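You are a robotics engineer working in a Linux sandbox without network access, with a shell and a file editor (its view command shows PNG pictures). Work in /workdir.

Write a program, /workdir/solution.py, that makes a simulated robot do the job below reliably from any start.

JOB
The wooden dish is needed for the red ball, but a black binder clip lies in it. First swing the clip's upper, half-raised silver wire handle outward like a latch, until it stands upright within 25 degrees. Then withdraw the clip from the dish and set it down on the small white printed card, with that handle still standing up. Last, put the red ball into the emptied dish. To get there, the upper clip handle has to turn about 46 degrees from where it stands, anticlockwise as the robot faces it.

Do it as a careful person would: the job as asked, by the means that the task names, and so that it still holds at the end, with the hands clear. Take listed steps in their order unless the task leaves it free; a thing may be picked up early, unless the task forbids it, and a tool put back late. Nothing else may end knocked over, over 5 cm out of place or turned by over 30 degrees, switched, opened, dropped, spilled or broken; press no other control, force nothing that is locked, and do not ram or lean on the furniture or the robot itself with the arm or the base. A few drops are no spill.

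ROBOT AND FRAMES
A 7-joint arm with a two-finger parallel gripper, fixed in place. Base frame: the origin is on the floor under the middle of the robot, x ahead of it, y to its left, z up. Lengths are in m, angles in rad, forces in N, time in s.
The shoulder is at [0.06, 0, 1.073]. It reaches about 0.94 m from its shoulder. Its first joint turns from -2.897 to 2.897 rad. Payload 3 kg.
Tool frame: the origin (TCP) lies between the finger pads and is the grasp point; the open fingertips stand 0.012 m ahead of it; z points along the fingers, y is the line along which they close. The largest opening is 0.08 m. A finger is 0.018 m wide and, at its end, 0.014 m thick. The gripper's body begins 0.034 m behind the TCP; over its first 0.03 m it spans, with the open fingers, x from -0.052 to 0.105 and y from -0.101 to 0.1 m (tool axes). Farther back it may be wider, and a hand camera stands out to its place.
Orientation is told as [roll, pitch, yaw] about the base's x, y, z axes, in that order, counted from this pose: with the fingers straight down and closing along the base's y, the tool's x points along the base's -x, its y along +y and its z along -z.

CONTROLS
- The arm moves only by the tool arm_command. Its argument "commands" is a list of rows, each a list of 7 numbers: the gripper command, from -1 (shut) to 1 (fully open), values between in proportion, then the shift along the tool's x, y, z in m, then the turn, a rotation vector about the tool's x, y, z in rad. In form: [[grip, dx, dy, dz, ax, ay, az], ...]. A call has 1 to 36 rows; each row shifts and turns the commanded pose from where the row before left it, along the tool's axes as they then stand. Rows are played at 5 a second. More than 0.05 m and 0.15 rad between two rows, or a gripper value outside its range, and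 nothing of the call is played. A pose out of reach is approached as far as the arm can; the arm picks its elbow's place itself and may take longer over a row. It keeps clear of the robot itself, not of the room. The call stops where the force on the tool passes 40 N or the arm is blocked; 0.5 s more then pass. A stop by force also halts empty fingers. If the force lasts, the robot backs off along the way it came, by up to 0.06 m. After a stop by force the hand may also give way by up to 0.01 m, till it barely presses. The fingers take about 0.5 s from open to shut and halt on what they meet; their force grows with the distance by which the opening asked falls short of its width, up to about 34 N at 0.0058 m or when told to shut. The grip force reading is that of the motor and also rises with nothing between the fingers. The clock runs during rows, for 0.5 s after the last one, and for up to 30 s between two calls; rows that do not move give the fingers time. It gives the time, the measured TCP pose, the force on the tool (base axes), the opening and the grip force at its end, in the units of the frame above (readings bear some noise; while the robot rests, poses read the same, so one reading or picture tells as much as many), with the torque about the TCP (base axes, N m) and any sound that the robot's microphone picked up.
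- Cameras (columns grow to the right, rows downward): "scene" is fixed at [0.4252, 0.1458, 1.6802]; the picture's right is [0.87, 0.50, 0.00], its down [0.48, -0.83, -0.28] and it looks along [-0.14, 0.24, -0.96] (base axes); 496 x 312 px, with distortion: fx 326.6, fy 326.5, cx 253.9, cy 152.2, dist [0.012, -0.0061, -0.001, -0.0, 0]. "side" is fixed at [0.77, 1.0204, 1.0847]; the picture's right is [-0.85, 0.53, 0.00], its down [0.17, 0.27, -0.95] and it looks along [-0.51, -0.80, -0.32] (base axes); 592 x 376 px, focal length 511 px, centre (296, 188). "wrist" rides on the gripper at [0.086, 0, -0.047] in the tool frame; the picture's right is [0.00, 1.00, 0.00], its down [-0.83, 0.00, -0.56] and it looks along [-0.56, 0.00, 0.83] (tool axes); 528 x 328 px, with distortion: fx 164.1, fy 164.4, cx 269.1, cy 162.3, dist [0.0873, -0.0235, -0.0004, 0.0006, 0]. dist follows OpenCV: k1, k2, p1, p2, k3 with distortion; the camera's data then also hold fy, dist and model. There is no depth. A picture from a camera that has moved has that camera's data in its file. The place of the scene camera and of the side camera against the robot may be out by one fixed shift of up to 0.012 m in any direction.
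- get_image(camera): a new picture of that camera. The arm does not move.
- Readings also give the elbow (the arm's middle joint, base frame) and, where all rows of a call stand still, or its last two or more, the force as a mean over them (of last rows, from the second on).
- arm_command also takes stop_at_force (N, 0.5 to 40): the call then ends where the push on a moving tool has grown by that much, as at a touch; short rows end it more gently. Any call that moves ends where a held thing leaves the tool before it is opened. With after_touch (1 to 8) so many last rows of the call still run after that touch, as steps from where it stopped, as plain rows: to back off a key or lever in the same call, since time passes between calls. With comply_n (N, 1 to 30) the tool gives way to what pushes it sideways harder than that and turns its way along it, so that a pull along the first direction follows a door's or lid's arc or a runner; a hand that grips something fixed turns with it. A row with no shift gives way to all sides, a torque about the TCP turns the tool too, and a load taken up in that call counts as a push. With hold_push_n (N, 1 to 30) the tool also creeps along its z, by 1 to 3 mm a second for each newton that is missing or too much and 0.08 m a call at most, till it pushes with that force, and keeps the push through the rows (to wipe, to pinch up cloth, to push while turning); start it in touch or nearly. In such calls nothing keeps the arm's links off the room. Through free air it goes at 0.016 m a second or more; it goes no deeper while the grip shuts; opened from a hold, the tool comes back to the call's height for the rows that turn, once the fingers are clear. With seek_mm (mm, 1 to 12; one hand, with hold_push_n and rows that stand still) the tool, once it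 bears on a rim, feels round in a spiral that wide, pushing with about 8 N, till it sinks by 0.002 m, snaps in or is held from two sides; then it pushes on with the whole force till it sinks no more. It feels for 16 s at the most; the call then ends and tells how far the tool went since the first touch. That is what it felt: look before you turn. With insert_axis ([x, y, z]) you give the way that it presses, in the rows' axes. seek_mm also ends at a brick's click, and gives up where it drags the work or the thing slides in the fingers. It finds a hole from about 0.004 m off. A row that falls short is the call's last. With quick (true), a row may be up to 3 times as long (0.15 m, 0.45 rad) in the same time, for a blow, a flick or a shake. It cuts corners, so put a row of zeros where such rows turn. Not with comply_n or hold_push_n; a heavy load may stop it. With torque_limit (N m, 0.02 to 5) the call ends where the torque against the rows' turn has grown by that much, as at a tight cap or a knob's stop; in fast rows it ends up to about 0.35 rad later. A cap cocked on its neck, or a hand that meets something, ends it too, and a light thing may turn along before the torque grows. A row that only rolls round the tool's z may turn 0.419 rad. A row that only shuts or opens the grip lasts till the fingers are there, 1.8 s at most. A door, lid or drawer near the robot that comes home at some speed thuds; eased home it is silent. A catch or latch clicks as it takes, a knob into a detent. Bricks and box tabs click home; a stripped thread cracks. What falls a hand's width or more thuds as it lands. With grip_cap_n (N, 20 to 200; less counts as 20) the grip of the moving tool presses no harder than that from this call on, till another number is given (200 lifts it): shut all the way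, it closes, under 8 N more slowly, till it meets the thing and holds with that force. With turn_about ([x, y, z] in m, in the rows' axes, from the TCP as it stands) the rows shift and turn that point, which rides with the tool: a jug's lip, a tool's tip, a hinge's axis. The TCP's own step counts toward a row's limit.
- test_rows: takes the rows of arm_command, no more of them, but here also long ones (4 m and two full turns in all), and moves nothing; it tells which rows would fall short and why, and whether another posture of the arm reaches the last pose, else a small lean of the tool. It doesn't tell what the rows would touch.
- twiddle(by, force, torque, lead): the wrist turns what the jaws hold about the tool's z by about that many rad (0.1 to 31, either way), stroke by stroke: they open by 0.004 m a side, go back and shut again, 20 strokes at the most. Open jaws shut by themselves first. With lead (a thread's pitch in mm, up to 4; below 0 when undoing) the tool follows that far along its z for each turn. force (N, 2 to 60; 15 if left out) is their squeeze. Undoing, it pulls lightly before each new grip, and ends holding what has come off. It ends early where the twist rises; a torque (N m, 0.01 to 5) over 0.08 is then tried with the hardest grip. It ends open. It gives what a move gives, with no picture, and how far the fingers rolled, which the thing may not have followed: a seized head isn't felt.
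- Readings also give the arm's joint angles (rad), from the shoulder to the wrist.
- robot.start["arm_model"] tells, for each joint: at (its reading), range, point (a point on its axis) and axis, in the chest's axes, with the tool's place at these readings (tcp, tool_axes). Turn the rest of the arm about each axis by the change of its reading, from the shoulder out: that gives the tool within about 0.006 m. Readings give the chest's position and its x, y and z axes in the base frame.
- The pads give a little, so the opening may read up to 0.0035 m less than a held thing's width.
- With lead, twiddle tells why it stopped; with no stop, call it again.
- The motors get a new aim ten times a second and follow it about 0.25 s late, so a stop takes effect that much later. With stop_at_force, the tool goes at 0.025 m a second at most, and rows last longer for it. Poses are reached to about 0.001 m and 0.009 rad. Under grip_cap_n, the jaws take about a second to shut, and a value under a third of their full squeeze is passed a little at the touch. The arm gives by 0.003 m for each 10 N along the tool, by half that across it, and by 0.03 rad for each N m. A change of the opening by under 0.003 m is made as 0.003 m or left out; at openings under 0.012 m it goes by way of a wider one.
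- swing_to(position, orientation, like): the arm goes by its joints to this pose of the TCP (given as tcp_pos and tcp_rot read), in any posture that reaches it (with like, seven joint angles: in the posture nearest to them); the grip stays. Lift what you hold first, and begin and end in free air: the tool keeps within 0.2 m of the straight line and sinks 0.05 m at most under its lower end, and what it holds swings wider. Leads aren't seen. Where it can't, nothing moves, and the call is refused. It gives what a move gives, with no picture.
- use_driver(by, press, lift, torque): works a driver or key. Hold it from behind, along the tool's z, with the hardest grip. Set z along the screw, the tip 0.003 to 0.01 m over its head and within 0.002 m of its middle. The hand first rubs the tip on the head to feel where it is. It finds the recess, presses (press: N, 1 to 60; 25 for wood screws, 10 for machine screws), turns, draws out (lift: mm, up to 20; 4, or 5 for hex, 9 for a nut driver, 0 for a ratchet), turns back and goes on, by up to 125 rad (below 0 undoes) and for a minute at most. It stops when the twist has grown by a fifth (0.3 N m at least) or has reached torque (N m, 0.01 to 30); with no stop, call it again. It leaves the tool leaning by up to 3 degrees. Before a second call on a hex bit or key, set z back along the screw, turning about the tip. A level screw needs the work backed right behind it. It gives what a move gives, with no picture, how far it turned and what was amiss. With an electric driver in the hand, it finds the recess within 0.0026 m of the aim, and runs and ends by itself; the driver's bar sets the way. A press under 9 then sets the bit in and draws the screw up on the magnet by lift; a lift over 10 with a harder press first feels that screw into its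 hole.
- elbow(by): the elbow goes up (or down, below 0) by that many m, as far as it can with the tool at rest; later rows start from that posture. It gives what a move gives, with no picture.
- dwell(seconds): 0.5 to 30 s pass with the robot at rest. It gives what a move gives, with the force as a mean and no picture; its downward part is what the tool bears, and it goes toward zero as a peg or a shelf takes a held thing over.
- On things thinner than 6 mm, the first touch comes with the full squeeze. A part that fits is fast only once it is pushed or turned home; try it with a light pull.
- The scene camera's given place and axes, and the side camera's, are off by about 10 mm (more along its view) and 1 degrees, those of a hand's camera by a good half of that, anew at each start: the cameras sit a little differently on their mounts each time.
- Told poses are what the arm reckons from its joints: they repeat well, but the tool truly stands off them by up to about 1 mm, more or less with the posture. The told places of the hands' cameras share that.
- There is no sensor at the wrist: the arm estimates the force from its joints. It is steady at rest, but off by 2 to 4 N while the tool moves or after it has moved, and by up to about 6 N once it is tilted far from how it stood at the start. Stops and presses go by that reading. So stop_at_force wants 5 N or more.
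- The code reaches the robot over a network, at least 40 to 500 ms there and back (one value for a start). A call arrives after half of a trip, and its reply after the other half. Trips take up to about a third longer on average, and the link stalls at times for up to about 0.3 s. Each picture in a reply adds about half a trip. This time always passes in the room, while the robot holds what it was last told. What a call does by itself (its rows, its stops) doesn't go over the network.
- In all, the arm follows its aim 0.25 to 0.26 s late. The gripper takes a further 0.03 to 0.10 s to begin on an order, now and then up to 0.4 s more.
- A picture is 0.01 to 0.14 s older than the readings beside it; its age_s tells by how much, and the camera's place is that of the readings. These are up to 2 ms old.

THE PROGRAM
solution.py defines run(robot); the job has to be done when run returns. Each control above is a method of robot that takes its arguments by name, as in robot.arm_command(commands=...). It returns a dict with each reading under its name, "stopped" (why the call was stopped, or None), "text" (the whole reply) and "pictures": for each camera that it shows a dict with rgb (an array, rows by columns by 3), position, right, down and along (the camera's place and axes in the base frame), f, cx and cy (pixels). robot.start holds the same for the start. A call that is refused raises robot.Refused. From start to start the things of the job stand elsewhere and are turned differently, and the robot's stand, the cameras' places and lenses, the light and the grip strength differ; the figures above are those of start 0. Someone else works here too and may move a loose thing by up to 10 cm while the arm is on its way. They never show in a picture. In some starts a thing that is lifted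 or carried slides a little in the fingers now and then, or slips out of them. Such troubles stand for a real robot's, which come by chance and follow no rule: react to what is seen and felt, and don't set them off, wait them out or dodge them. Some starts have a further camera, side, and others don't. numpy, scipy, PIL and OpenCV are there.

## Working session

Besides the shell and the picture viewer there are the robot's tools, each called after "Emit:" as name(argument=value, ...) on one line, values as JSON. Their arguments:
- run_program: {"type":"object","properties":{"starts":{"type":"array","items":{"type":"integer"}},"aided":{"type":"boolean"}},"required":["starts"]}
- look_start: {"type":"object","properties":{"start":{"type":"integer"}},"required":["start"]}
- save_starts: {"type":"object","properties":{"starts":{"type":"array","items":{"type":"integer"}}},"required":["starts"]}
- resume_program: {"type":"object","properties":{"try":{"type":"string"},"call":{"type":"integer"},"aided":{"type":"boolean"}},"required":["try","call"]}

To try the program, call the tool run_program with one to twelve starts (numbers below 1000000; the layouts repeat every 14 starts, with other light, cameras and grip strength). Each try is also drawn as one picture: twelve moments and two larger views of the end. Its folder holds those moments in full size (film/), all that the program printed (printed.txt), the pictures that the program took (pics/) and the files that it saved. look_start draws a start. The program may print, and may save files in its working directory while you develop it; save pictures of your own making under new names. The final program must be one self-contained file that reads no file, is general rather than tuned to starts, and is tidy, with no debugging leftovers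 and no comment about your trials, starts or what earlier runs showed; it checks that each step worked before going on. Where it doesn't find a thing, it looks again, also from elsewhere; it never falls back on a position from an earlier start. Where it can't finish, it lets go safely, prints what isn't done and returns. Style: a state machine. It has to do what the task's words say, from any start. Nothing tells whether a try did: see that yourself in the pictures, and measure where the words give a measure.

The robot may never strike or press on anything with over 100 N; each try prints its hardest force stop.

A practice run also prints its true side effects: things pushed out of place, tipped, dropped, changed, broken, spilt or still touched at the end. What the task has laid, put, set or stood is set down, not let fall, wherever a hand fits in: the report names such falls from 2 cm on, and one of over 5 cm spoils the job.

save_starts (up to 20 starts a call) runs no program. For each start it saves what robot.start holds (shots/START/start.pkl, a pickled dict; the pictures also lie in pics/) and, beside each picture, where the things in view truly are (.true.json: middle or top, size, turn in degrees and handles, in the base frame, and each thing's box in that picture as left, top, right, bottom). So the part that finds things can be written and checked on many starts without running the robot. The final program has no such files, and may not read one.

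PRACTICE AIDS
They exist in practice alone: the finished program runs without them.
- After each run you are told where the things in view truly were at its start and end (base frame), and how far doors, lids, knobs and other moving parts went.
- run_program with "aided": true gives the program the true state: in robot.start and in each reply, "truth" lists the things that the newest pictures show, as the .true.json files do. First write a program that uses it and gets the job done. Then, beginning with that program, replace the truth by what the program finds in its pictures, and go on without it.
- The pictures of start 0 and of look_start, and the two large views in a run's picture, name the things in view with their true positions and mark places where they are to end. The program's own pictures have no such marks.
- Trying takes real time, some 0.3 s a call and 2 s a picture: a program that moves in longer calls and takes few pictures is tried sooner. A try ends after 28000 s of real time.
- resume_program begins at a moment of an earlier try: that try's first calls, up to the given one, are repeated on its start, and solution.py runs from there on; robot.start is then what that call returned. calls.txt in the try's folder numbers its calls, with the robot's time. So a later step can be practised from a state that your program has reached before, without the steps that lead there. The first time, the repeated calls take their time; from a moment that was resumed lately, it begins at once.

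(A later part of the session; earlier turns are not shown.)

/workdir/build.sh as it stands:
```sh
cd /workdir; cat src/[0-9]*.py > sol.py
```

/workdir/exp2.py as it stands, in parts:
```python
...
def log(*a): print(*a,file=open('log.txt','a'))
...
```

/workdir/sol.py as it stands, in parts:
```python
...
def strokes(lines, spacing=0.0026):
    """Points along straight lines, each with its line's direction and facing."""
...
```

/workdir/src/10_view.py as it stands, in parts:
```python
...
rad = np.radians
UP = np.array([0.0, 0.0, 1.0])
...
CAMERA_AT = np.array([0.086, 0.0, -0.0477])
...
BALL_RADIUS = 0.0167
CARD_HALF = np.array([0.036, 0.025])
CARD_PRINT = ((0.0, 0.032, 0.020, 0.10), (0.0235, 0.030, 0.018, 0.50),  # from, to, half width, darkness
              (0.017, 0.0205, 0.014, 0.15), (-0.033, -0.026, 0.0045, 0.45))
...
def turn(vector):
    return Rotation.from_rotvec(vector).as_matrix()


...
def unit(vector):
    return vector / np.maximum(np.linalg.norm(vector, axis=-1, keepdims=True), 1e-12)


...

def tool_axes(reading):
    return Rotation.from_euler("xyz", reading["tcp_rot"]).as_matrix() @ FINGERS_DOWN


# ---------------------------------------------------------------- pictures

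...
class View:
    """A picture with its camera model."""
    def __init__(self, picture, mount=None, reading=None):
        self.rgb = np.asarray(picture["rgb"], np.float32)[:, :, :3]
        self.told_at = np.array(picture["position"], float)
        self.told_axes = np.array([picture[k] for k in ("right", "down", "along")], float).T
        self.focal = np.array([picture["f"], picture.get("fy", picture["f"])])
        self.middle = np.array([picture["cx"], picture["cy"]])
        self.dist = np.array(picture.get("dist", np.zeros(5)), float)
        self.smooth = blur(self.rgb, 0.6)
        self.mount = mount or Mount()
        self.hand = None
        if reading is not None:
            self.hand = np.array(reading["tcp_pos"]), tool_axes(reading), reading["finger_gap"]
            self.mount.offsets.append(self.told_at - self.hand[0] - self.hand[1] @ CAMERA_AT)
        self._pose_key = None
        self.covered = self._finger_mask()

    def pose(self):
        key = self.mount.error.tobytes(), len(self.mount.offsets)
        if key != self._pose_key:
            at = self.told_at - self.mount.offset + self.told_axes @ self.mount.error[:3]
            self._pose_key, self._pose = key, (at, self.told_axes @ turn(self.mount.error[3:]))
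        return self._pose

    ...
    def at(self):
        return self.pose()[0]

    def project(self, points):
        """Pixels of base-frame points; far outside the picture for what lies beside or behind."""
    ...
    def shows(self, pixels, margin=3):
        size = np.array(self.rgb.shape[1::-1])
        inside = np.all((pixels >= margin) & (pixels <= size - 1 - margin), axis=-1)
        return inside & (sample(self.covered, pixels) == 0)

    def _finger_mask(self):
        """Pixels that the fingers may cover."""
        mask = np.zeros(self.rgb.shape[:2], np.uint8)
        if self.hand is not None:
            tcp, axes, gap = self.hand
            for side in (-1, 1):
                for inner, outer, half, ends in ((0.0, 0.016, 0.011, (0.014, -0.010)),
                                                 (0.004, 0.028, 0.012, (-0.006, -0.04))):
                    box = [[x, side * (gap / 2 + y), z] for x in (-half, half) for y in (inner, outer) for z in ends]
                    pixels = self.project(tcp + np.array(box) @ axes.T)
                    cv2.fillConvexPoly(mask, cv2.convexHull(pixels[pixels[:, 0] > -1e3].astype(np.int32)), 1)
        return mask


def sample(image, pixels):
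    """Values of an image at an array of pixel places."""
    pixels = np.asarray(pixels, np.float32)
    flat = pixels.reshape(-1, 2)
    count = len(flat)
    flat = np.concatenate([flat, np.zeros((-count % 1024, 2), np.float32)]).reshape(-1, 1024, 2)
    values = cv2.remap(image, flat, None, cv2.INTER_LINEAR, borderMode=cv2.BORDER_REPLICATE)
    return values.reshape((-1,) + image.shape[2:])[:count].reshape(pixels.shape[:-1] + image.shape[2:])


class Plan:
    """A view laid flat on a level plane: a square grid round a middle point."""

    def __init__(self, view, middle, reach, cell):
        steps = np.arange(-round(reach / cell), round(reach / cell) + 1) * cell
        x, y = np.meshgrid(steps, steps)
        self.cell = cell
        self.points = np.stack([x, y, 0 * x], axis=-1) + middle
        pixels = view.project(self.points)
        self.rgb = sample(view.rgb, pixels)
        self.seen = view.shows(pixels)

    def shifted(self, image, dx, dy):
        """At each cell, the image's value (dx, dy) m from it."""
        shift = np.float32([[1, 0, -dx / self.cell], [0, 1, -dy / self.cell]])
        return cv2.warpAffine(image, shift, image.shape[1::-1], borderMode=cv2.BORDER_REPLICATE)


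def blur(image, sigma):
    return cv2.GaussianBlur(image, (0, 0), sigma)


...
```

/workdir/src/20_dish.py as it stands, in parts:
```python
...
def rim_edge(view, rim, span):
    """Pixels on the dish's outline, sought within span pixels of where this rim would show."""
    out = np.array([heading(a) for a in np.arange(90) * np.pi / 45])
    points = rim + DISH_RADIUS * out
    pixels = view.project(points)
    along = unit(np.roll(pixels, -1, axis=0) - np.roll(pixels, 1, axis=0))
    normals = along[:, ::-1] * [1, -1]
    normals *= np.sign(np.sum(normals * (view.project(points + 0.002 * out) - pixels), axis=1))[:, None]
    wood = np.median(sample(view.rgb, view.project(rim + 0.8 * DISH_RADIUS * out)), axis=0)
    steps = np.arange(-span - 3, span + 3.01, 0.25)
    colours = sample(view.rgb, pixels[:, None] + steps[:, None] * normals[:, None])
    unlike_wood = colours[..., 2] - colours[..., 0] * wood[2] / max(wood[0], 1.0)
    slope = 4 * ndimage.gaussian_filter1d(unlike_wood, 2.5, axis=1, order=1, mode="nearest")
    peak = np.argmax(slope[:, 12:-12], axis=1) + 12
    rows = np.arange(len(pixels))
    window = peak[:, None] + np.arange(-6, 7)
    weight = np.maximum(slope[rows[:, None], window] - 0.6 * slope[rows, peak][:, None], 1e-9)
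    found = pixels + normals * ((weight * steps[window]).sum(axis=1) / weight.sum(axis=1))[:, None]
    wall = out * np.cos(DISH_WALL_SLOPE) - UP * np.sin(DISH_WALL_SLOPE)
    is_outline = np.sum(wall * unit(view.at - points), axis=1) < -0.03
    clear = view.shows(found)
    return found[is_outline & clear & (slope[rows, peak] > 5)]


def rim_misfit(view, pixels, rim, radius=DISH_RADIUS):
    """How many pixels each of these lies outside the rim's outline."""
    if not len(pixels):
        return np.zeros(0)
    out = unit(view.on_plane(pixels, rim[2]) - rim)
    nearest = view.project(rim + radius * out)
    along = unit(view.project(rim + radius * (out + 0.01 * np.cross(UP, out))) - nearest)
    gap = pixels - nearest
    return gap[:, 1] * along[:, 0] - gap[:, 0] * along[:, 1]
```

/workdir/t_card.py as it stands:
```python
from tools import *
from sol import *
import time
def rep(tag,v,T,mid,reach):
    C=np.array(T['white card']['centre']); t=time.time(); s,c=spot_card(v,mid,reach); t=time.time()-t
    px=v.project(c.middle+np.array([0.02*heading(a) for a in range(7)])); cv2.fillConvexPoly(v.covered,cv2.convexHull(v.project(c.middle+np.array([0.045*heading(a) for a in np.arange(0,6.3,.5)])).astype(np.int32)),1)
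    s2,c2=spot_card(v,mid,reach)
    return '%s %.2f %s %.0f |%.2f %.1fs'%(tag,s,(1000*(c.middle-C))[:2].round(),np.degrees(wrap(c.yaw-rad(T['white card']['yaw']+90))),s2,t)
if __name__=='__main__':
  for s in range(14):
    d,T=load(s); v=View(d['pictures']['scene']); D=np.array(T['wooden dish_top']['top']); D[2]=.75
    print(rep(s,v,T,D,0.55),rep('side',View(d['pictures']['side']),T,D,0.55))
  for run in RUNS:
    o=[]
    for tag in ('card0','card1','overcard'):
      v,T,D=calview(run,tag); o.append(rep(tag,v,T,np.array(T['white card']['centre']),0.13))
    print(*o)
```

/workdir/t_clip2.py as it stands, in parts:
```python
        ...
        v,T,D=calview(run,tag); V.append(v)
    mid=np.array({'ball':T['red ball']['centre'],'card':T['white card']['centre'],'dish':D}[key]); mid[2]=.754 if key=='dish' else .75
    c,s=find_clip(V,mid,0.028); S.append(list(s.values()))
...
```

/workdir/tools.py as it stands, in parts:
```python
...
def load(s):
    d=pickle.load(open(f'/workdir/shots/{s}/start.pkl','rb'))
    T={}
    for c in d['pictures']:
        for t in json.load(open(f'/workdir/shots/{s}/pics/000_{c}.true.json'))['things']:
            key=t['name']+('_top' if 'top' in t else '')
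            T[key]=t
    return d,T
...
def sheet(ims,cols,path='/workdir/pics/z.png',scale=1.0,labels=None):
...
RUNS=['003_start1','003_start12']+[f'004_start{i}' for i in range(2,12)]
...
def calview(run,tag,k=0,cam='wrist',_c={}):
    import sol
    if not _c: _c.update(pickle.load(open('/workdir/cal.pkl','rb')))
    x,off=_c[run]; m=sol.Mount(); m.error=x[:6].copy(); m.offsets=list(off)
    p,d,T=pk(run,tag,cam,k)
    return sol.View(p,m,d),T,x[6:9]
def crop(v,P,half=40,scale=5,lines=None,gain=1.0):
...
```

View /workdir/pics/z.png

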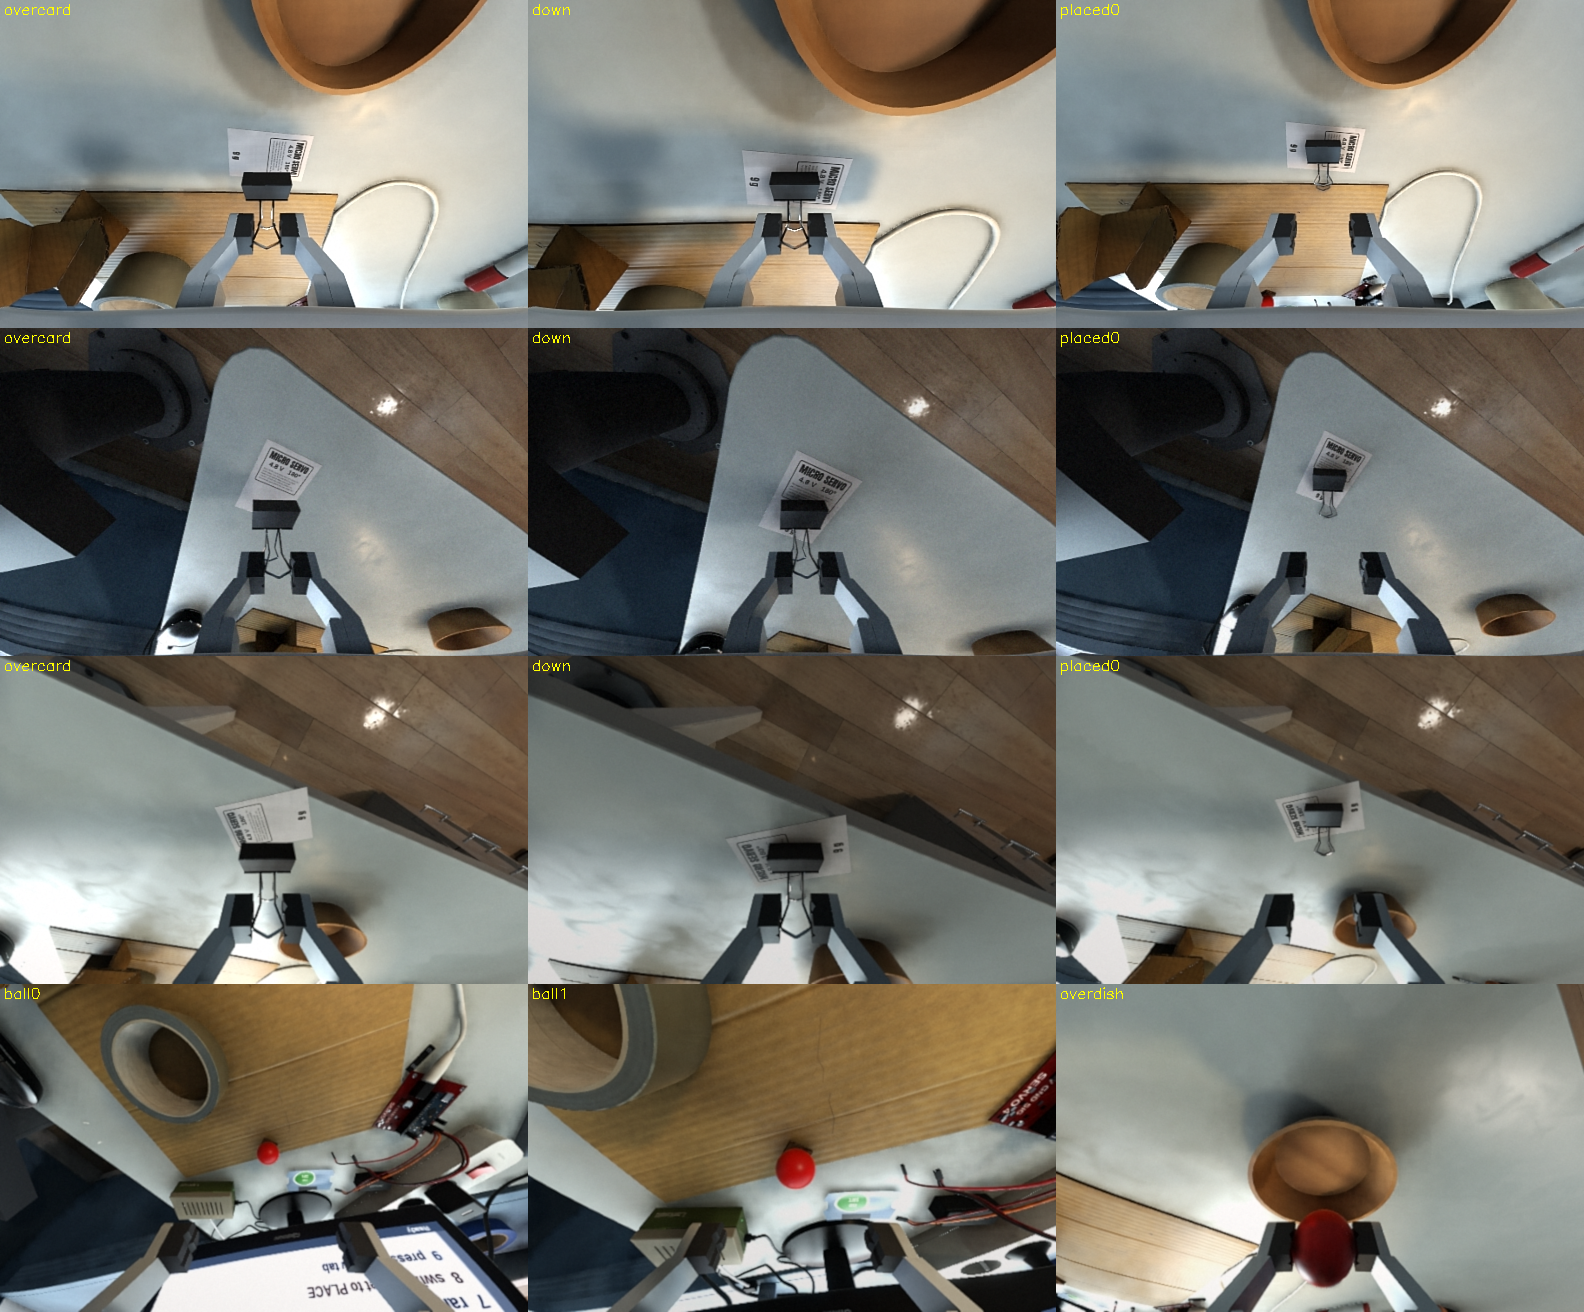

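```bash
cd /workdir && cat > src/40_card.py <<'E'


# ---------------------------------------------------------------- the card

class Card:
    """The card's middle and the way its printed heading lies from there."""

    def __init__(self, values):
        self.values = np.array(values, float)
        self.middle, self.yaw = self.values[:3], self.values[3]

    def margin(self, points):
        """How far inside the card's edges the outermost of these points lies."""
        local = (np.atleast_2d(points) - self.middle) @ turn(self.yaw * UP)
        return float(np.min(CARD_HALF - abs(local[:, :2])))


def zone_mean(image, cell, yaw, zone):
    """At each cell, the image's mean over this zone of a card that lay there."""
    steps = np.arange(-round(0.054 / cell), round(0.054 / cell) + 1) * cell
    x, y = np.meshgrid(steps, steps)
    along, across = x * np.cos(yaw) + y * np.sin(yaw), y * np.cos(yaw) - x * np.sin(yaw)
    inside = np.minimum(np.minimum(along - zone[0], zone[1] - along), np.minimum(across - zone[2], zone[3] - across))
    kernel = np.clip(0.5 + inside / cell, 0, 1).astype(np.float32)
    return cv2.filter2D(image, -1, kernel / kernel.sum())


def ramp(value, worst, best):
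    return np.clip((value - worst) / (best - worst), 0, 1)


def spot_card(view, middle, reach, cell=0.003):
    """The best match of the white printed card on the level of middle: (score, card)."""
    plan = Plan(view, middle, reach + 0.04, cell)
    rgb = blur(plan.rgb, 0.0015 / cell) + 8
    paper = cv2.morphologyEx(rgb, cv2.MORPH_CLOSE, np.ones((2 * round(0.007 / cell) + 1,) * 2, np.uint8))
    ink = np.where(plan.seen, 1 - rgb.sum(axis=-1) / paper.sum(axis=-1), 0).astype(np.float32)
    logs = np.log(paper)
    pale = logs[..., 0] - 0.7 * logs[..., 1]
    white = ramp(blur(np.ptp(logs, axis=-1), 0.012 / cell), 0.55, 0.35)
    best = (-1.0, None)
    for yaw in rad(np.arange(0, 360, 10)):
        title, text, mark, blank = (zone_mean(ink, cell, yaw, CARD_ZONES[name]) for name in CARD_ZONES)
        score = (white * ramp(title, 0.04, 0.2) * ramp(title - text, 0, 0.1) * ramp(mark - blank, 0, 0.08)
                 * ramp(text - blank, -0.01, 0.025) * ramp(blank, 0.05, 0.02))
        score = score * (0.9 + 0.2 * (title + mark))
        index = np.unravel_index(np.argmax(score), score.shape)
        if score[index] > best[0]:
            best = float(score[index]), Card([*plan.points[index], yaw])
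    return best
E
python3 - <<'E'
s=open('/workdir/src/10_view.py').read()
i=s.index("CARD_PRINT"); j=s.index("\n\n",i)
s=s[:i]+'''CARD_ZONES = {"title": (0.023, 0.031, -0.018, 0.018), "text": (0.0, 0.016, -0.019, 0.019),  # along, across
              "mark": (-0.033, -0.026, -0.005, 0.004), "blank": (-0.021, -0.005, -0.022, 0.022)}'''+s[j:]
open('/workdir/src/10_view.py','w').write(s)
E
sh build.sh; python3 t_card.py
```

```text
0 1.02 [ 580. -146.] -161 |1.00 1.0s side 1.05 [ 433. -323.] -101 |1.04 0.9s
1 1.02 [ 329. -190.] 142 |1.01 1.0s side 1.08 [ 209. -430.] 162 |1.04 0.9s
2 1.03 [ 634. -149.] -80 |1.03 1.0s side 1.10 [ 523. -257.] -160 |1.08 1.1s
3 1.02 [ 507. -219.] 52 |1.02 1.1s side 1.05 [ 531. -198.] -118 |0.99 1.1s
4 1.01 [ 750. -249.] 158 |1.01 1.0s side 1.02 [ 453. -426.] 108 |1.00 1.0s
5 1.04 [ 337. -505.] -7 |1.02 1.0s side 1.05 [ 544. -424.] 43 |1.05 1.0s
6 0.98 [ 234. -537.] 81 |0.97 1.0s side 1.11 [ 498. -339.] 21 |1.10 1.1s
7 0.99 [10. -1.] 0 |0.98 1.0s side 1.04 [622. -88.] -80 |1.04 0.9s
8 1.00 [ 121. -346.] -152 |0.97 1.1s side 1.03 [ 622. -202.] 78 |0.98 1.0s
9 1.07 [ 364. -553.] 16 |1.01 1.0s side 1.09 [ 460. -484.] 166 |1.04 1.0s
10 1.04 [ 920. -198.] 61 |1.03 1.0s side 1.11 [ 623. -309.] -149 |1.09 0.9s
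11 1.03 [ 146. -493.] 176 |1.01 1.1s side 1.11 [ 503. -445.] -174 |1.08 1.0s
12 1.04 [ -21. -117.] 153 |1.01 1.0s side 1.06 [ 705. -252.] -117 |1.05 1.1s
13 0.99 [31. -3.] 0 |0.96 1.0s side 1.08 [ 469. -126.] -130 |1.03 1.2s
card0 0.99 [0. 0.] 2 |0.66 0.2s card1 0.99 [0. 0.] 2 |0.37 0.2s overcard 0.99 [0. 0.] -8 |0.43 0.2s
card0 0.93 [0. 3.] -7 |0.09 0.2s card1 0.98 [0. 3.] -7 |0.54 0.2s overcard 0.91 [-3.  6.] 13 |0.54 0.2s
card0 1.01 [ 144. -135.] -130 |0.99 0.2s card1 0.99 [0. 0.] 0 |0.73 0.2s overcard 1.03 [  0. -45.] 40 |0.96 0.2s
card0 0.98 [0. 0.] 2 |0.68 0.2s card1 1.00 [0. 0.] 2 |0.25 0.2s overcard 1.01 [6. 0.] 12 |0.92 0.2s
card0 0.84 [-3.  0.] -2 |0.09 0.2s card1 0.99 [0. 0.] -2 |0.18 0.2s overcard 0.99 [0. 0.] -2 |0.37 0.2s
card0 0.99 [0. 0.] 3 |0.99 0.2s card1 1.00 [0. 0.] 3 |0.29 0.2s overcard 0.76 [-6.  0.] 13 |0.41 0.2s
card0 1.01 [0. 0.] 1 |0.70 0.2s card1 1.01 [0. 0.] 1 |0.07 0.2s overcard 0.99 [81.  0.] -109 |0.97 0.2s
card0 1.01 [ 144. -156.] -130 |1.00 0.2s card1 1.00 [0. 0.] 0 |0.98 0.1s overcard 1.01 [0. 3.] 10 |0.99 0.1s
card0 0.99 [0. 0.] -2 |0.39 0.2s card1 1.00 [0. 0.] -2 |0.24 0.2s overcard 0.99 [144. -54.] -102 |0.98 0.1s
card0 0.99 [0. 0.] 6 |0.06 0.2s card1 1.00 [0. 0.] 6 |0.14 0.1s overcard 0.99 [6. 0.] 16 |0.58 0.1s
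card0 1.01 [0. 0.] 1 |0.19 0.1s card1 1.00 [0. 0.] 1 |0.47 0.1s overcard 0.65 [-42. -39.] 71 |0.42 0.1s
card0 1.01 [0. 3.] 6 |0.06 0.2s card1 1.00 [0. 3.] 6 |0.40 0.2s overcard 0.98 [147. -63.] -4 |0.96 0.2s
```

```bash
cd /workdir && cat > src/40_card.py <<'E'


# ---------------------------------------------------------------- the card

class Card:
    """The card's middle and the way its printed heading lies from there."""

    def __init__(self, middle, yaw):
        self.middle, self.yaw = middle, yaw

    def margin(self, points):
        """How far inside the card's edges the outermost of these points lies."""
        local = (np.atleast_2d(points) - self.middle) @ turn(self.yaw * UP)
        return float(np.min(CARD_HALF - abs(local[:, :2])))


def ramp(value, worst, best):
    return np.clip((value - worst) / (best - worst), 0, 1)


def print_match(ink, seen, cell, yaw):
    """At each cell, the correlation of the ink round it with the print of a card that lay there."""
    steps = np.arange(-round(0.05 / cell), round(0.05 / cell) + 1) * cell
    x, y = np.meshgrid(steps, steps)
    along, across = x * np.cos(yaw) + y * np.sin(yaw), y * np.cos(yaw) - x * np.sin(yaw)

    def patch(start, end, half):
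        inside = np.minimum(np.minimum(along - start, end - along), half - abs(across))
        return ramp(inside, -0.003, 0.003).astype(np.float32)
    area = patch(-CARD_HALF[0] - 0.004, CARD_HALF[0] + 0.004, CARD_HALF[1] + 0.004)
    pattern = sum(darkness * patch(*where) for *where, darkness in CARD_PRINT)
    pattern = area * (pattern - np.average(pattern, weights=area))
    area /= area.sum()
    spread = cv2.filter2D(ink ** 2, -1, area) - cv2.filter2D(ink, -1, area) ** 2
    match = cv2.filter2D(ink, -1, pattern / np.sqrt(np.sum(pattern ** 2) * np.count_nonzero(area)))
    return np.maximum(match, 0) / np.sqrt(np.maximum(spread, 0) + 0.0002) * cv2.filter2D(seen, -1, area)


def outline_match(plan, pale, yaw):
    """At each cell, how much of a card's outline round it is paler inside than outside."""
    corners = [(x * CARD_HALF[0], y * CARD_HALF[1], 0) for x, y in ((1, -1), (1, 1), (-1, 1), (-1, -1), (1, -1))]
    sides = [(a, b, np.cross(unit(np.subtract(b, a)), UP)) for a, b in zip(corners, corners[1:])]
    points, _, normals = strokes(sides, 0.012) @ turn(yaw * UP).T
    rises = [plan.shifted(pale, *(point - 0.004 * normal)[:2]) - plan.shifted(pale, *(point + 0.004 * normal)[:2])
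             for point, normal in zip(points, normals)]
    return np.mean(ramp(np.array(rises), 0.0, 0.03), axis=0)


def spot_card(view, middle, reach, cell=0.003, yaws=rad(np.arange(0, 180, 10))):
    """The best match of the white printed card on the level of middle: (score, card)."""
    plan = Plan(view, middle, reach + 0.04, cell)
    rgb = blur(plan.rgb, 0.0015 / cell) + 8
    paper = cv2.morphologyEx(rgb, cv2.MORPH_CLOSE, np.ones((2 * round(0.006 / cell) + 1,) * 2, np.uint8))
    seen = cv2.erode(plan.seen.astype(np.float32), np.ones((3, 3), np.uint8))
    ink = np.minimum(1 - rgb.sum(axis=-1) / paper.sum(axis=-1), 0.4) * seen
    logs = np.log(paper)
    colour = np.ptp(logs, axis=-1)
    pale = logs[..., 0] - 0.8 * logs[..., 1] - 2 * np.maximum(colour - 0.4, 0)
    white = ramp(blur(colour, 0.012 / cell), 0.6, 0.4)
    best = (-1.0, None)
    for yaw in yaws:
        outline = white * outline_match(plan, pale, yaw)
        for way in (yaw, yaw - np.pi):
            score = outline * print_match(ink, seen, cell, way)
            index = np.unravel_index(np.argmax(score), score.shape)
            if score[index] > best[0]:
                best = float(score[index]), Card(plan.points[index], way)
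    return best
E
python3 - <<'E'
s=open('/workdir/src/10_view.py').read()
i=s.index("CARD_ZONES"); j=s.index("\n\n",i)
s=s[:i]+'''CARD_PRINT = ((0.0, 0.032, 0.020, 0.08), (0.023, 0.0305, 0.018, 0.35),  # from, to, half width, darkness
              (0.017, 0.0205, 0.014, 0.12), (-0.033, -0.026, 0.005, 0.35))'''+s[j:]
open('/workdir/src/10_view.py','w').write(s)
E
sh build.sh; python3 t_card.py
```

```text
0 0.80 [-8.  1.] -1 |0.34 2.0s side 0.77 [10. 31.] -1 |0.39 1.9s
1 0.81 [-19.   8.] 2 |0.33 2.0s side 0.73 [-13.   8.] 2 |0.40 1.7s
2 0.80 [ 4. 16.] 0 |0.35 2.1s side 0.79 [-8.  7.] 0 |0.42 2.0s
3 0.80 [ 21. -15.] 2 |0.33 1.8s side 0.81 [18. 15.] 2 |0.41 1.8s
4 0.81 [-15.  -9.] -2 |0.39 1.5s side 0.76 [27. 18.] -2 |0.40 1.4s
5 0.77 [ 22. -22.] 3 |0.35 1.5s side 0.80 [13. 14.] 3 |0.42 1.3s
6 0.82 [15. -0.] 1 |0.34 1.4s side 0.80 [15.  3.] 1 |0.37 1.3s
7 0.81 [10.  2.] 0 |0.40 1.5s side 0.84 [-14.  -4.] 0 |0.38 1.5s
8 0.82 [13.  2.] -2 |0.36 1.6s side 0.80 [1. 2.] -2 |0.41 2.0s
9 0.77 [-5. 14.] -4 |0.33 1.6s side 0.71 [-5. 11.] -4 |0.44 1.4s
10 0.82 [ 2. 21.] 1 |0.40 1.5s side 0.81 [ 5. 15.] 1 |0.41 1.7s
11 0.78 [-16.  -1.] -4 |0.37 1.9s side 0.74 [-1.  5.] 6 |0.42 1.8s
12 0.78 [  9. -12.] 3 |0.29 1.8s side 0.83 [12.  3.] 3 |0.34 2.3s
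13 0.80 [34. -0.] 0 |0.34 1.8s side 0.80 [ 4. -0.] 0 |0.35 1.8s
card0 0.46 [0. 3.] 2 |0.25 0.2s card1 0.36 [0. 0.] 2 |0.27 0.2s overcard 0.32 [ -45. -141.] 92 |0.26 0.2s
card0 0.78 [0. 3.] 3 |0.22 0.2s card1 0.79 [0. 0.] 3 |0.18 0.2s overcard 0.34 [0. 3.] 3 |0.25 0.2s
card0 0.70 [0. 0.] 0 |0.23 0.2s card1 0.80 [0. 0.] 0 |0.29 0.2s overcard 0.47 [0. 0.] 0 |0.19 0.2s
card0 0.67 [0. 0.] 2 |0.28 0.2s card1 0.75 [0. 0.] 2 |0.31 0.2s overcard 0.36 [0. 0.] 2 |0.24 0.2s
card0 0.64 [0. 0.] -2 |0.22 0.2s card1 0.70 [0. 0.] -2 |0.24 0.2s overcard 0.49 [-3.  3.] -2 |0.26 0.2s
card0 0.67 [0. 0.] 3 |0.19 0.2s card1 0.68 [0. 0.] 3 |0.20 0.2s overcard 0.37 [-3.  0.] -7 |0.24 0.2s
card0 0.63 [0. 0.] 1 |0.24 0.2s card1 0.67 [0. 0.] 1 |0.26 0.2s overcard 0.37 [0. 3.] 1 |0.25 0.2s
card0 0.65 [0. 3.] 0 |0.36 0.2s card1 0.79 [0. 0.] 0 |0.25 0.2s overcard 0.39 [0. 3.] 0 |0.22 0.2s
card0 0.62 [0. 0.] -2 |0.18 0.3s card1 0.76 [0. 0.] -2 |0.21 0.3s overcard 0.48 [0. 0.] -2 |0.18 0.2s
card0 0.60 [0. 0.] -4 |0.32 0.2s card1 0.64 [0. 0.] -4 |0.24 0.2s overcard 0.51 [-3.  0.] -4 |0.33 0.2s
card0 0.80 [0. 0.] 1 |0.19 0.2s card1 0.80 [0. 0.] 1 |0.24 0.2s overcard 0.35 [0. 3.] -169 |0.20 0.2s
card0 0.61 [0. 0.] 6 |0.23 0.2s card1 0.61 [3. 0.] -4 |0.21 0.2s overcard 0.36 [ -6. 117.] -44 |0.35 0.2s
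```

```bash
cd /workdir && python3 - <<'E'
s=open('/workdir/src/40_card.py').read()
s=s.replace("outline = white * outline_match(plan, pale, yaw)","outline = white * (0.3 + 0.7 * outline_match(plan, pale, yaw))")
open('/workdir/src/40_card.py','w').write(s)
s=open('/workdir/src/10_view.py').read()
i=s.index("    def _finger_mask(self):"); j=s.index("def sample(")
s=s[:i]+'''    def cover(self, points):
        """Leave out the part of the picture that a thing with these corners hides."""
        pixels = self.project(points)
        pixels = pixels[pixels[:, 0] > -1e3].astype(np.int32)
        if len(pixels):
            cv2.fillConvexPoly(self.covered, cv2.convexHull(pixels), 1)

    def _cover_hand(self, tcp, axes, gap):
        self.cover(tcp + corners((-0.052, 0.05), (-0.1, 0.1), (-0.036, -0.034)) @ axes.T)
        for side in (-1, 1):
            for half, inner, outer, ends in ((0.011, 0.0, 0.016, (0.014, -0.010)), (0.012, 0.004, 0.028, (-0.006, -0.04))):
                self.cover(tcp + corners((-half, half), (side * (gap / 2 + inner), side * (gap / 2 + outer)), ends) @ axes.T)


'''+s[j:]
i=s.index("        self.hand = None"); j=s.index("    def pose(self):")
s=s[:i]+'''        self.covered = np.zeros(self.rgb.shape[:2], np.uint8)
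        self._pose_key = None
        if reading is not None:
            tcp, axes = np.array(reading["tcp_pos"]), tool_axes(reading)
            self.mount.offsets.append(self.told_at - tcp - axes @ CAMERA_AT)
            self._cover_hand(tcp, axes, reading["finger_gap"])

'''+s[j:]
s=s.replace('''def tool_axes(reading):''','''def corners(xs, ys, zs):
    return np.array([[x, y, z] for x in xs for y in ys for z in zs], float)


def tool_axes(reading):''')
open('/workdir/src/10_view.py','w').write(s)
s=open('/workdir/src/40_card.py').read()
s=s.replace("corners = [(x","round_it = [(x").replace("zip(corners, corners[1:])","zip(round_it, round_it[1:])")
open('/workdir/src/40_card.py','w').write(s)
E
cat > src/50_ball.py <<'E'


# ---------------------------------------------------------------- the ball

def spot_balls(view, table):
    """Round red things of the ball's size that stand on or just over the table, best first: (score, place)."""
    red, green, blue = np.moveaxis(view.smooth, -1, 0)
    redness = (red - np.maximum(green, blue)) / (red + np.maximum(green, blue) + 10)
    mask = cv2.resize(redness, None, fx=3, fy=3, interpolation=cv2.INTER_LINEAR) > 0.44
    mask = cv2.morphologyEx(mask.astype(np.uint8), cv2.MORPH_OPEN, cv2.getStructuringElement(cv2.MORPH_ELLIPSE, (9, 9)))
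    found = []
    for contour in cv2.findContours(mask, cv2.RETR_EXTERNAL, cv2.CHAIN_APPROX_NONE)[0]:
        pixels = (contour[:, 0] - 1) / 3
        pixels = pixels[view.shows(pixels, 1)]
        if len(pixels) < max(30, 0.55 * len(contour)):
            continue
        rays = view.rays(pixels)
        ray = unit(np.linalg.lstsq(rays, np.ones(len(rays)), rcond=None)[0])
        angles = np.arccos(np.minimum(rays @ ray, 1))
        distance = (table + BALL_RADIUS + 0.003 - view.at[2]) / min(ray[2], -1e-3)
        size = np.sin(np.mean(angles)) * distance / BALL_RADIUS
        score = ramp(np.std(angles) / np.mean(angles), 0.2, 0.04) * ramp(abs(np.log(size / 0.96)), 0.45, 0.1)
        if score > 0:
            found.append((float(score), view.at + distance * ray))
    return sorted(found, key=lambda ball: -ball[0])


def crossing(views, places):
    """The point nearest to each view's line of sight to its place, and the widest miss."""
    flats = [np.eye(3) - np.outer(*[unit(place - view.at)] * 2) for view, place in zip(views, places)]
    point = np.linalg.lstsq(np.vstack(flats), np.concatenate([f @ p for f, p in zip(flats, places)]), rcond=None)[0]
    return point, max(float(np.linalg.norm(f @ (point - p))) for f, p in zip(flats, places))
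E
sh build.sh; cat > t_ball.py <<'E'
from tools import *
from sol import *
def rep(tag,v,T):
    B=np.array(T['red ball']['centre']); F=spot_balls(v,.75)
    return tag+' '+' '.join('%.2f%s'%(s,(1000*(p-B)).round().astype(int)[:2]) for s,p in F[:3])+' |',F
for s in range(14):
    d,T=load(s); print(s,rep('scene',View(d['pictures']['scene']),T)[0],rep('side',View(d['pictures']['side']),T)[0])
for run in RUNS:
    o=[];V=[];P=[]
    for tag in ('ball0','ball1','done','far'):
      v,T,D=calview(run,tag); t,F=rep(tag,v,T); o.append(t)
      if tag[0]=='b' and F: V.append(v);P.append(F[0][1]); B=np.array(T['red ball']['centre'])
    x,m=crossing(V,P)
    print(*o,(1000*(x-B)).round(1),'%.1f'%(m*1000))
E
python3 t_ball.py; python3 t_card.py | cut -c1-150
```

```text
0 scene 0.44[-14  10] | side 0.86[-2 29] |
1 scene 1.00[-18  13] | side 0.59[-19  18] |
2 scene 0.86[-1 13] | side 0.95[ 0 -1] |
3 scene 1.00[ 18 -14] | side 0.87[12 28] |
4 scene 0.77[-26  -2] | side 0.92[12 30] |
5 scene 1.00[ 13 -25] | side 0.74[ 1 26] |
6 scene 0.88[17 15] | side 0.89[19 -3] |
7 scene 0.84[5 2] | side 1.00[-12  -7] |
8 scene 0.21[14 12] | side 0.88[-4  6] |
9 scene 0.94[-8 28] | side  |
10 scene 0.58[-9 13] | side 0.85[ 0 15] |
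11 scene 0.97[-17   0] | side 0.80[-10  11] |
12 scene 0.94[ 3 -6] | side 0.86[6 5] |
13 scene 0.99[23 -1] | side 1.00[-2  3] |
ball0 1.00[ 1 -1] | ball1 0.99[ 1 -1] | done 0.53[2 0] | far  | [ 1.5 -2.4 -5.5] 0.1
ball0 1.00[ 1 -1] | ball1 0.95[ 0 -1] | done 0.16[4 1] | far  | [ 1.7 -3.9 -7.5] 0.0
ball0 1.00[ 1 -1] | ball1 1.00[ 1 -1] | done 0.46[2 1] | far  | [ 0.9 -1.1 -4. ] 0.1
ball0 0.95[0 0] | ball1 0.95[1 0] | done 0.39[2 1] | far  | [ 0.5 -0.1 -3.5] 0.2
ball0 0.98[ 1 -1] | ball1 0.97[ 0 -1] | done 0.47[2 1] | far  | [ 2.1 -4.1 -8.1] 0.0
ball0 1.00[ 1 -2] | ball1 1.00[ 1 -2] | done 0.43[2 0] | far  | [ 1.3 -2.7 -4.9] 0.0
ball0 0.98[ 1 -2] | ball1 0.91[ 0 -1] | done 0.18[4 1] | far  | [  3.1  -6.5 -10.1] 0.0
ball0 1.00[ 0 -1] | ball1 1.00[0 0] | done 0.57[1 1] | far  | [  2.3  -5.9 -10.5] 0.1
ball0 0.86[0 0] | ball1 0.82[0 0] | done 0.44[2 1] | far  | [ 1.3 -3.2 -7.9] 0.3
ball0 0.90[0 0] | ball1 0.93[-1  0] | done 0.63[422 -30] 0.45[1 1] | far  | [  2.6  -6.  -11.4] 0.3
ball0 0.96[0 1] | ball1 0.94[-1  1] | done 0.38[0 1] | far  | [-0.3  1.  -3.8] 0.1
ball0 0.91[1 1] | ball1 0.86[0 0] | done 0.45[2 1] | far  | [-0.4  2.2 -0.7] 0.2
0 0.80 [-8.  1.] -1 |0.41 1.8s side 0.77 [10. 31.] -1 |0.43 1.9s
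1 0.81 [-19.   8.] 2 |0.39 1.9s side 0.74 [-13.   8.] 2 |0.45 1.7s
2 0.80 [ 4. 16.] 0 |0.41 1.8s side 0.79 [-8.  7.] 0 |0.48 1.7s
3 0.80 [ 21. -15.] 2 |0.40 1.9s side 0.81 [18. 15.] 2 |0.47 1.9s
4 0.81 [-15.  -9.] -2 |0.44 2.0s side 0.76 [27. 18.] -2 |0.44 1.9s
5 0.77 [ 22. -22.] 3 |0.37 2.0s side 0.80 [13. 14.] 3 |0.48 1.8s
6 0.82 [15. -0.] 1 |0.44 2.0s side 0.80 [15.  3.] 1 |0.44 2.3s
7 0.81 [10.  2.] 0 |0.46 1.6s side 0.84 [-14.  -4.] 0 |0.45 1.7s
8 0.82 [13.  2.] -2 |0.43 1.8s side 0.80 [1. 2.] -2 |0.47 1.9s
9 0.78 [-5. 14.] -4 |0.38 2.1s side 0.72 [-5. 11.] -4 |0.50 2.0s
10 0.82 [ 2. 21.] 1 |0.43 1.5s side 0.81 [ 5. 15.] 1 |0.45 1.4s
11 0.78 [-16.   2.] -4 |0.43 1.4s side 0.74 [-1.  5.] 6 |0.47 1.5s
12 0.78 [  9. -12.] 3 |0.37 1.4s side 0.83 [12.  3.] 3 |0.42 1.4s
13 0.80 [34. -0.] 0 |0.43 1.3s side 0.80 [ 4. -0.] 0 |0.42 1.3s
card0 0.56 [0. 3.] 2 |0.35 0.2s card1 0.49 [0. 0.] 2 |0.34 0.2s overcard 0.38 [ -42. -138.] 92 |0.34 0.2s
card0 0.78 [0. 3.] 3 |0.29 0.2s card1 0.79 [0. 0.] 3 |0.27 0.2s overcard 0.39 [0. 3.] 3 |0.31 0.2s
card0 0.73 [0. 0.] 0 |0.30 0.2s card1 0.80 [0. 0.] 0 |0.35 0.2s overcard 0.51 [0. 0.] 0 |0.30 0.2s
card0 0.70 [0. 0.] 2 |0.35 0.2s card1 0.77 [0. 0.] 2 |0.36 0.2s overcard 0.39 [0. 0.] 2 |0.31 0.2s
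card0 0.69 [0. 0.] -2 |0.34 0.2s card1 0.73 [0. 0.] -2 |0.32 0.2s overcard 0.50 [-3.  3.] -2 |0.35 0.2s
card0 0.70 [0. 0.] 3 |0.28 0.2s card1 0.70 [0. 0.] 3 |0.31 0.2s overcard 0.38 [-3.  0.] -7 |0.33 0.2s
card0 0.67 [0. 0.] 1 |0.30 0.2s card1 0.70 [0. 0.] 1 |0.32 0.2s overcard 0.39 [0. 3.] 1 |0.35 0.2s
card0 0.69 [0. 3.] 0 |0.40 0.2s card1 0.79 [0. 0.] 0 |0.33 0.2s overcard 0.42 [0. 3.] 0 |0.26 0.2s
card0 0.67 [0. 0.] -2 |0.24 0.2s card1 0.77 [0. 0.] -2 |0.28 0.2s overcard 0.50 [0. 0.] -2 |0.23 0.2s
card0 0.65 [0. 0.] -4 |0.38 0.2s card1 0.67 [-3.  0.] 6 |0.31 0.2s overcard 0.53 [-3.  0.] -4 |0.40 0.2s
card0 0.80 [0. 0.] 1 |0.26 0.2s card1 0.80 [0. 0.] 1 |0.31 0.2s overcard 0.39 [-3.  0.] -159 |0.26 0.2s
card0 0.65 [0. 0.] 6 |0.29 0.2s card1 0.64 [3. 0.] -4 |0.31 0.2s overcard 0.42 [ -3. 120.] -44 |0.38 0.2s
```

```bash
cd /workdir && python3 - <<'E'
s=open('/workdir/src/20_dish.py').read()
i=s.index("    steps = np.arange(-span - 3"); j=s.index("    wall = out *")
s=s[:i]+'''    found, clear = edges_near(view, pixels, normals, span, [-wood[2] / max(wood[0], 1.0), 0, 1])
'''+s[j:]
i=s.index("    is_outline ="); j=s.index("def rim_misfit")
s=s[:i]+'''    is_outline = np.sum(wall * unit(view.at - points), axis=1) < -0.03
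    return found[is_outline & clear]


'''+s[j:]
open('/workdir/src/20_dish.py','w').write(s)
s=open('/workdir/src/10_view.py').read()
s=s.replace('''class Plan:''','''def edges_near(view, pixels, normals, span, mix):
    """Where this mix of the colours rises most, within span of each pixel along its normal; and which are clear."""
    steps = np.arange(-span - 3, span + 3.01, 0.25)
    profile = sample(view.rgb, pixels[:, None] + steps[:, None] * normals[:, None]) @ mix
    slope = 4 * ndimage.gaussian_filter1d(profile, 2.5, axis=1, order=1, mode="nearest")
    peak = np.argmax(slope[:, 12:-12], axis=1) + 12
    rows = np.arange(len(pixels))
    window = peak[:, None] + np.arange(-6, 7)
    weight = np.maximum(slope[rows[:, None], window] - 0.6 * slope[rows, peak][:, None], 1e-9)
    found = pixels + normals * ((weight * steps[window]).sum(axis=1) / weight.sum(axis=1))[:, None]
    return found, view.shows(found) & (slope[rows, peak] > 3)


class Plan:''')
open('/workdir/src/10_view.py','w').write(s)
s=open('/workdir/src/50_ball.py').read()
i=s.index("        pixels = (contour"); j=s.index("        rays = view.rays")
s=s[:i]+'''        if len(contour) < 30:
            continue
        pixels = (contour[np.linspace(0, len(contour) - 1, 40).astype(int), 0] - 1) / 3
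        middle = pixels.mean(axis=0)
        colour = np.median(sample(view.rgb, (pixels + middle) / 2), axis=0)
        pixels, clear = edges_near(view, pixels, unit(pixels - middle), 2.5, [-colour[1] / max(colour[0], 1.0), 1, 0])
        if np.mean(clear) < 0.5:
            continue
        pixels = pixels[clear]
'''+s[j:]
s=s.replace("size / 0.96","size")
s=s.replace("            found.append((float(score), view.at + distance * ray))","            found.append((float(score), view.at + distance * ray,size,np.std(angles) / np.mean(angles)))")
open('/workdir/src/50_ball.py','w').write(s)
s=open('/workdir/t_ball.py').read()
s=s.replace("'%.2f%s'%(s,(1000*(p-B)).round().astype(int)[:2]) for s,p in F[:3]","'%.2f%s(%.2f %.2f)'%(s,(1000*(p-B)).round().astype(int)[:2],a,b) for s,p,a,b in F[:2]")
open('/workdir/t_ball.py','w').write(s)
E
sh build.sh; python3 t_ball.py
```

```text
0 scene 0.28[-12   8](0.92 0.15) | side 0.69[-1 29](0.90 0.09) |
1 scene 0.79[-18  13](1.01 0.07) | side 0.37[-22  21](0.95 0.14) |
2 scene 0.70[-2 12](1.01 0.09) | side 0.94[ 0 -4](0.94 0.05) |
3 scene 1.00[ 18 -15](0.97 0.04) | side 0.45[13 28](0.94 0.13) |
4 scene 0.85[-26  -3](0.96 0.06) | side 0.80[13 30](0.89 0.07) |
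5 scene 0.85[ 13 -25](0.99 0.06) | side 0.51[ 1 28](0.95 0.12) |
6 scene 0.81[18 15](0.96 0.07) | side 0.51[18  3](1.04 0.12) |
7 scene 0.73[5 1](0.99 0.08) | side 0.79[-12  -7](0.96 0.07) |
8 scene  | side 0.66[-3  5](0.94 0.09) |
9 scene 0.85[-8 28](0.94 0.06) 0.15[141 175](1.44 0.10) | side 0.11[878 642](0.70 0.14) |
10 scene 0.97[-8 12](0.95 0.04) | side 0.98[ 0 15](0.90 0.04) |
11 scene 0.89[-16  -1](0.98 0.06) | side 0.48[-12  14](1.00 0.12) |
12 scene 0.89[ 3 -7](0.99 0.06) | side 0.50[7 5](1.01 0.12) |
13 scene 1.00[23 -2](0.94 0.04) | side 0.82[-1  3](0.94 0.07) |
ball0 0.74[ 1 -1](1.05 0.08) 0.14[113 144](0.93 0.18) | ball1 0.71[ 1 -2](0.98 0.09) 0.44[140 115](1.09 0.13) | done 0.45[1 0](0.93 0.13) | far  | [-2.3  5.8  7.6] 0.3
ball0 0.66[ 0 -1](1.02 0.09) 0.13[111 144](0.89 0.18) | ball1 0.60[ 1 -2](0.96 0.10) | done 0.21[2 1](0.94 0.17) 0.07[390 -30](0.70 0.16) | far  | [-2.3  4.6  5.7] 0.0
ball0 0.71[ 1 -1](1.03 0.09) 0.12[113 144](0.91 0.18) | ball1 0.67[ 1 -1](0.99 0.09) | done 0.37[2 1](0.94 0.14) | far  | [-0.   0.6 -1. ] 0.2
ball0 0.73[0 0](1.02 0.08) 0.16[112 144](0.91 0.17) | ball1 0.60[1 0](0.98 0.10) 0.37[139 114](1.06 0.14) | done 0.43[1 1](0.94 0.13) | far  | [-0.8  2.3  0.7] 0.2
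ball0 0.67[ 1 -1](1.02 0.09) 0.56[141 114](0.98 0.11) | ball1 0.55[ 1 -1](0.96 0.11) | done 0.37[2 0](0.94 0.14) | far 0.01[103 147](0.67 0.19) | [ 2.1 -3.9 -7.8] 0.0
ball0 0.71[ 0 -1](1.03 0.09) | ball1 0.76[ 1 -2](0.99 0.08) | done 0.44[2 0](0.94 0.13) | far  | [-2.8  4.9  6.4] 0.1
ball0 0.71[ 1 -1](1.04 0.09) 0.33[136 116](0.95 0.15) | ball1 0.60[ 1 -2](0.96 0.10) | done 0.44[2 0](0.96 0.13) | far  | [-0.4  0.6 -0. ] 0.2
ball0 0.71[ 0 -1](1.04 0.09) 0.47[141 116](1.05 0.12) | ball1 0.83[ 0 -1](1.01 0.07) | done 0.53[1 1](0.96 0.12) | far 0.01[105 151](0.76 0.20) | [-0.4  0.2 -1.7] 0.1
ball0 0.45[0 0](0.98 0.13) 0.37[140 115](0.97 0.14) | ball1 0.42[0 0](0.93 0.13) | done 0.51[1 1](0.92 0.12) | far 0.00[208 394](0.64 0.20) | [-0.7  1.8 -1.2] 0.1
ball0 0.47[0 0](0.99 0.12) | ball1 0.55[-1  0](0.94 0.11) | done 0.49[0 1](0.93 0.12) | far  | [ 0.8 -2.1 -6.2] 0.3
ball0 0.71[-1  1](1.03 0.09) 0.46[137 117](0.99 0.13) | ball1 0.59[-1  2](0.94 0.11) | done 0.35[0 1](0.92 0.14) | far 0.36[135 119](0.82 0.12) | [-0.   0.4 -4.9] 0.1
ball0 0.62[1 1](1.02 0.10) 0.11[114 144](0.96 0.18) | ball1 0.52[0 0](0.93 0.12) | done 0.44[2 0](0.93 0.13) | far  | [ 0.7 -0.2 -4.4] 0.3
```

```bash
cd /workdir && python3 - <<'E'
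s=open('/workdir/src/50_ball.py').read()
i=s.index("        if len(contour) < 30"); j=s.index("        rays = view.rays")
s=s[:i]+'''        pixels = (contour[:, 0] - 1) / 3
        pixels = pixels[view.shows(pixels, 1)]
        if len(pixels) < max(30, 0.55 * len(contour)):
            continue
'''+s[j:]
s=s.replace("np.sin(np.mean(angles)) * distance","np.sin(np.mean(angles) + 0.8 / view.focal[0]) * distance").replace("> 0.44","> 0.42")
open('/workdir/src/50_ball.py','w').write(s)
E
sh build.sh; python3 t_ball.py; cat > t.py <<'E'
from tools import *
from sol import *
ims=[]
for s in (0,8,10,4):
    d,T=load(s); v=View(d['pictures']['scene']); ims.append(crop(v,np.array(T['red ball']['centre']),half=20,scale=10))
for run in RUNS[:4]:
    v,T,D=calview(run,'done'); ims.append(crop(v,np.array(T['red ball']['centre']),half=40,scale=5))
sheet(ims,4)
E
python3 t.py
```

```text
0 scene 0.64[-14  10](0.98 0.10) | side 0.88[-2 29](0.96 0.06) |
1 scene 1.00[-18  13](1.01 0.03) | side 0.75[-20  19](0.89 0.08) |
2 scene 1.00[-1 13](0.97 0.03) | side 1.00[ 0 -1](0.96 0.03) |
3 scene 1.00[ 18 -14](1.06 0.02) | side 0.95[12 28](0.94 0.05) |
4 scene 1.00[-26  -2](0.97 0.04) | side 0.99[12 30](0.94 0.04) |
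5 scene 1.00[ 13 -25](1.03 0.03) | side 0.91[ 1 27](0.90 0.05) |
6 scene 1.00[17 15](1.00 0.03) | side 0.98[19 -3](0.98 0.04) |
7 scene 1.00[5 2](0.98 0.04) 0.00[138 116](0.69 0.20) | side 1.00[-12  -7](0.99 0.03) |
8 scene 1.00[15 11](1.01 0.03) | side 0.95[-4  6](0.95 0.05) |
9 scene 1.00[-8 28](0.97 0.03) | side  |
10 scene 0.97[-9 13](0.98 0.05) 0.22[126 125](0.74 0.11) | side 1.00[ 0 15](0.93 0.03) |
11 scene 0.97[-17   0](1.03 0.05) | side 0.96[-10  11](0.92 0.05) |
12 scene 0.99[ 3 -6](1.01 0.04) | side 0.89[6 5](1.01 0.06) |
13 scene 1.00[23 -1](1.00 0.02) | side 1.00[-2  3](0.97 0.03) |
ball0 1.00[ 1 -1](1.02 0.02) | ball1 1.00[ 1 -1](1.01 0.03) | done 0.54[2 0](1.01 0.11) | far  | [ 1.5 -2.4 -5.3] 0.2
ball0 1.00[ 1 -1](1.00 0.03) | ball1 1.00[ 0 -1](1.00 0.04) | done  | far  | [ 1.3 -3.  -5.9] 0.0
ball0 1.00[ 1 -1](1.00 0.03) | ball1 1.00[ 1 -1](1.00 0.03) | done 0.49[2 1](1.01 0.12) | far  | [ 0.9 -1.  -3.7] 0.1
ball0 1.00[0 0](0.98 0.03) | ball1 1.00[1 0](0.99 0.04) | done 0.39[2 1](1.01 0.14) | far  | [ 0.7 -0.6 -4. ] 0.2
ball0 1.00[ 1 -1](0.98 0.04) | ball1 1.00[ 1 -1](0.98 0.04) | done 0.49[2 0](1.02 0.12) | far  | [ 1.7 -3.2 -6.6] 0.0
ball0 1.00[ 1 -2](1.01 0.03) | ball1 1.00[ 1 -2](0.99 0.04) | done 0.39[3 0](1.03 0.14) | far  | [ 1.1 -2.3 -4.2] 0.1
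ball0 1.00[ 1 -2](1.03 0.04) | ball1 0.95[ 1 -1](1.00 0.05) | done  | far  | [  3.6  -7.5 -11.3] 0.0
ball0 1.00[ 0 -1](1.04 0.03) | ball1 1.00[0 0](1.02 0.02) | done 0.56[1 1](1.03 0.11) | far  | [  2.3  -5.8 -10.4] 0.1
ball0 0.90[0 0](0.97 0.06) | ball1 0.86[0 0](0.95 0.06) | done 0.44[2 1](0.99 0.13) | far  | [ 1.6 -3.7 -8.6] 0.3
ball0 0.96[ 0 -1](0.98 0.05) | ball1 0.96[-1  0](0.97 0.05) | done 0.45[432 -31](1.26 0.08) 0.43[1 1](1.02 0.13) | far 0.01[967 736](0.91 0.20) | [  3.   -6.6 -12.2] 0.3
ball0 0.97[0 1](1.01 0.04) | ball1 0.97[0 1](0.97 0.05) | done 0.41[0 1](1.00 0.13) | far  | [-1.   2.3 -1.5] 0.0
ball0 0.94[1 1](1.00 0.05) | ball1 0.89[0 0](0.96 0.06) | done 0.46[2 0](1.00 0.13) | far  | [-0.1  1.7 -1.3] 0.2
```

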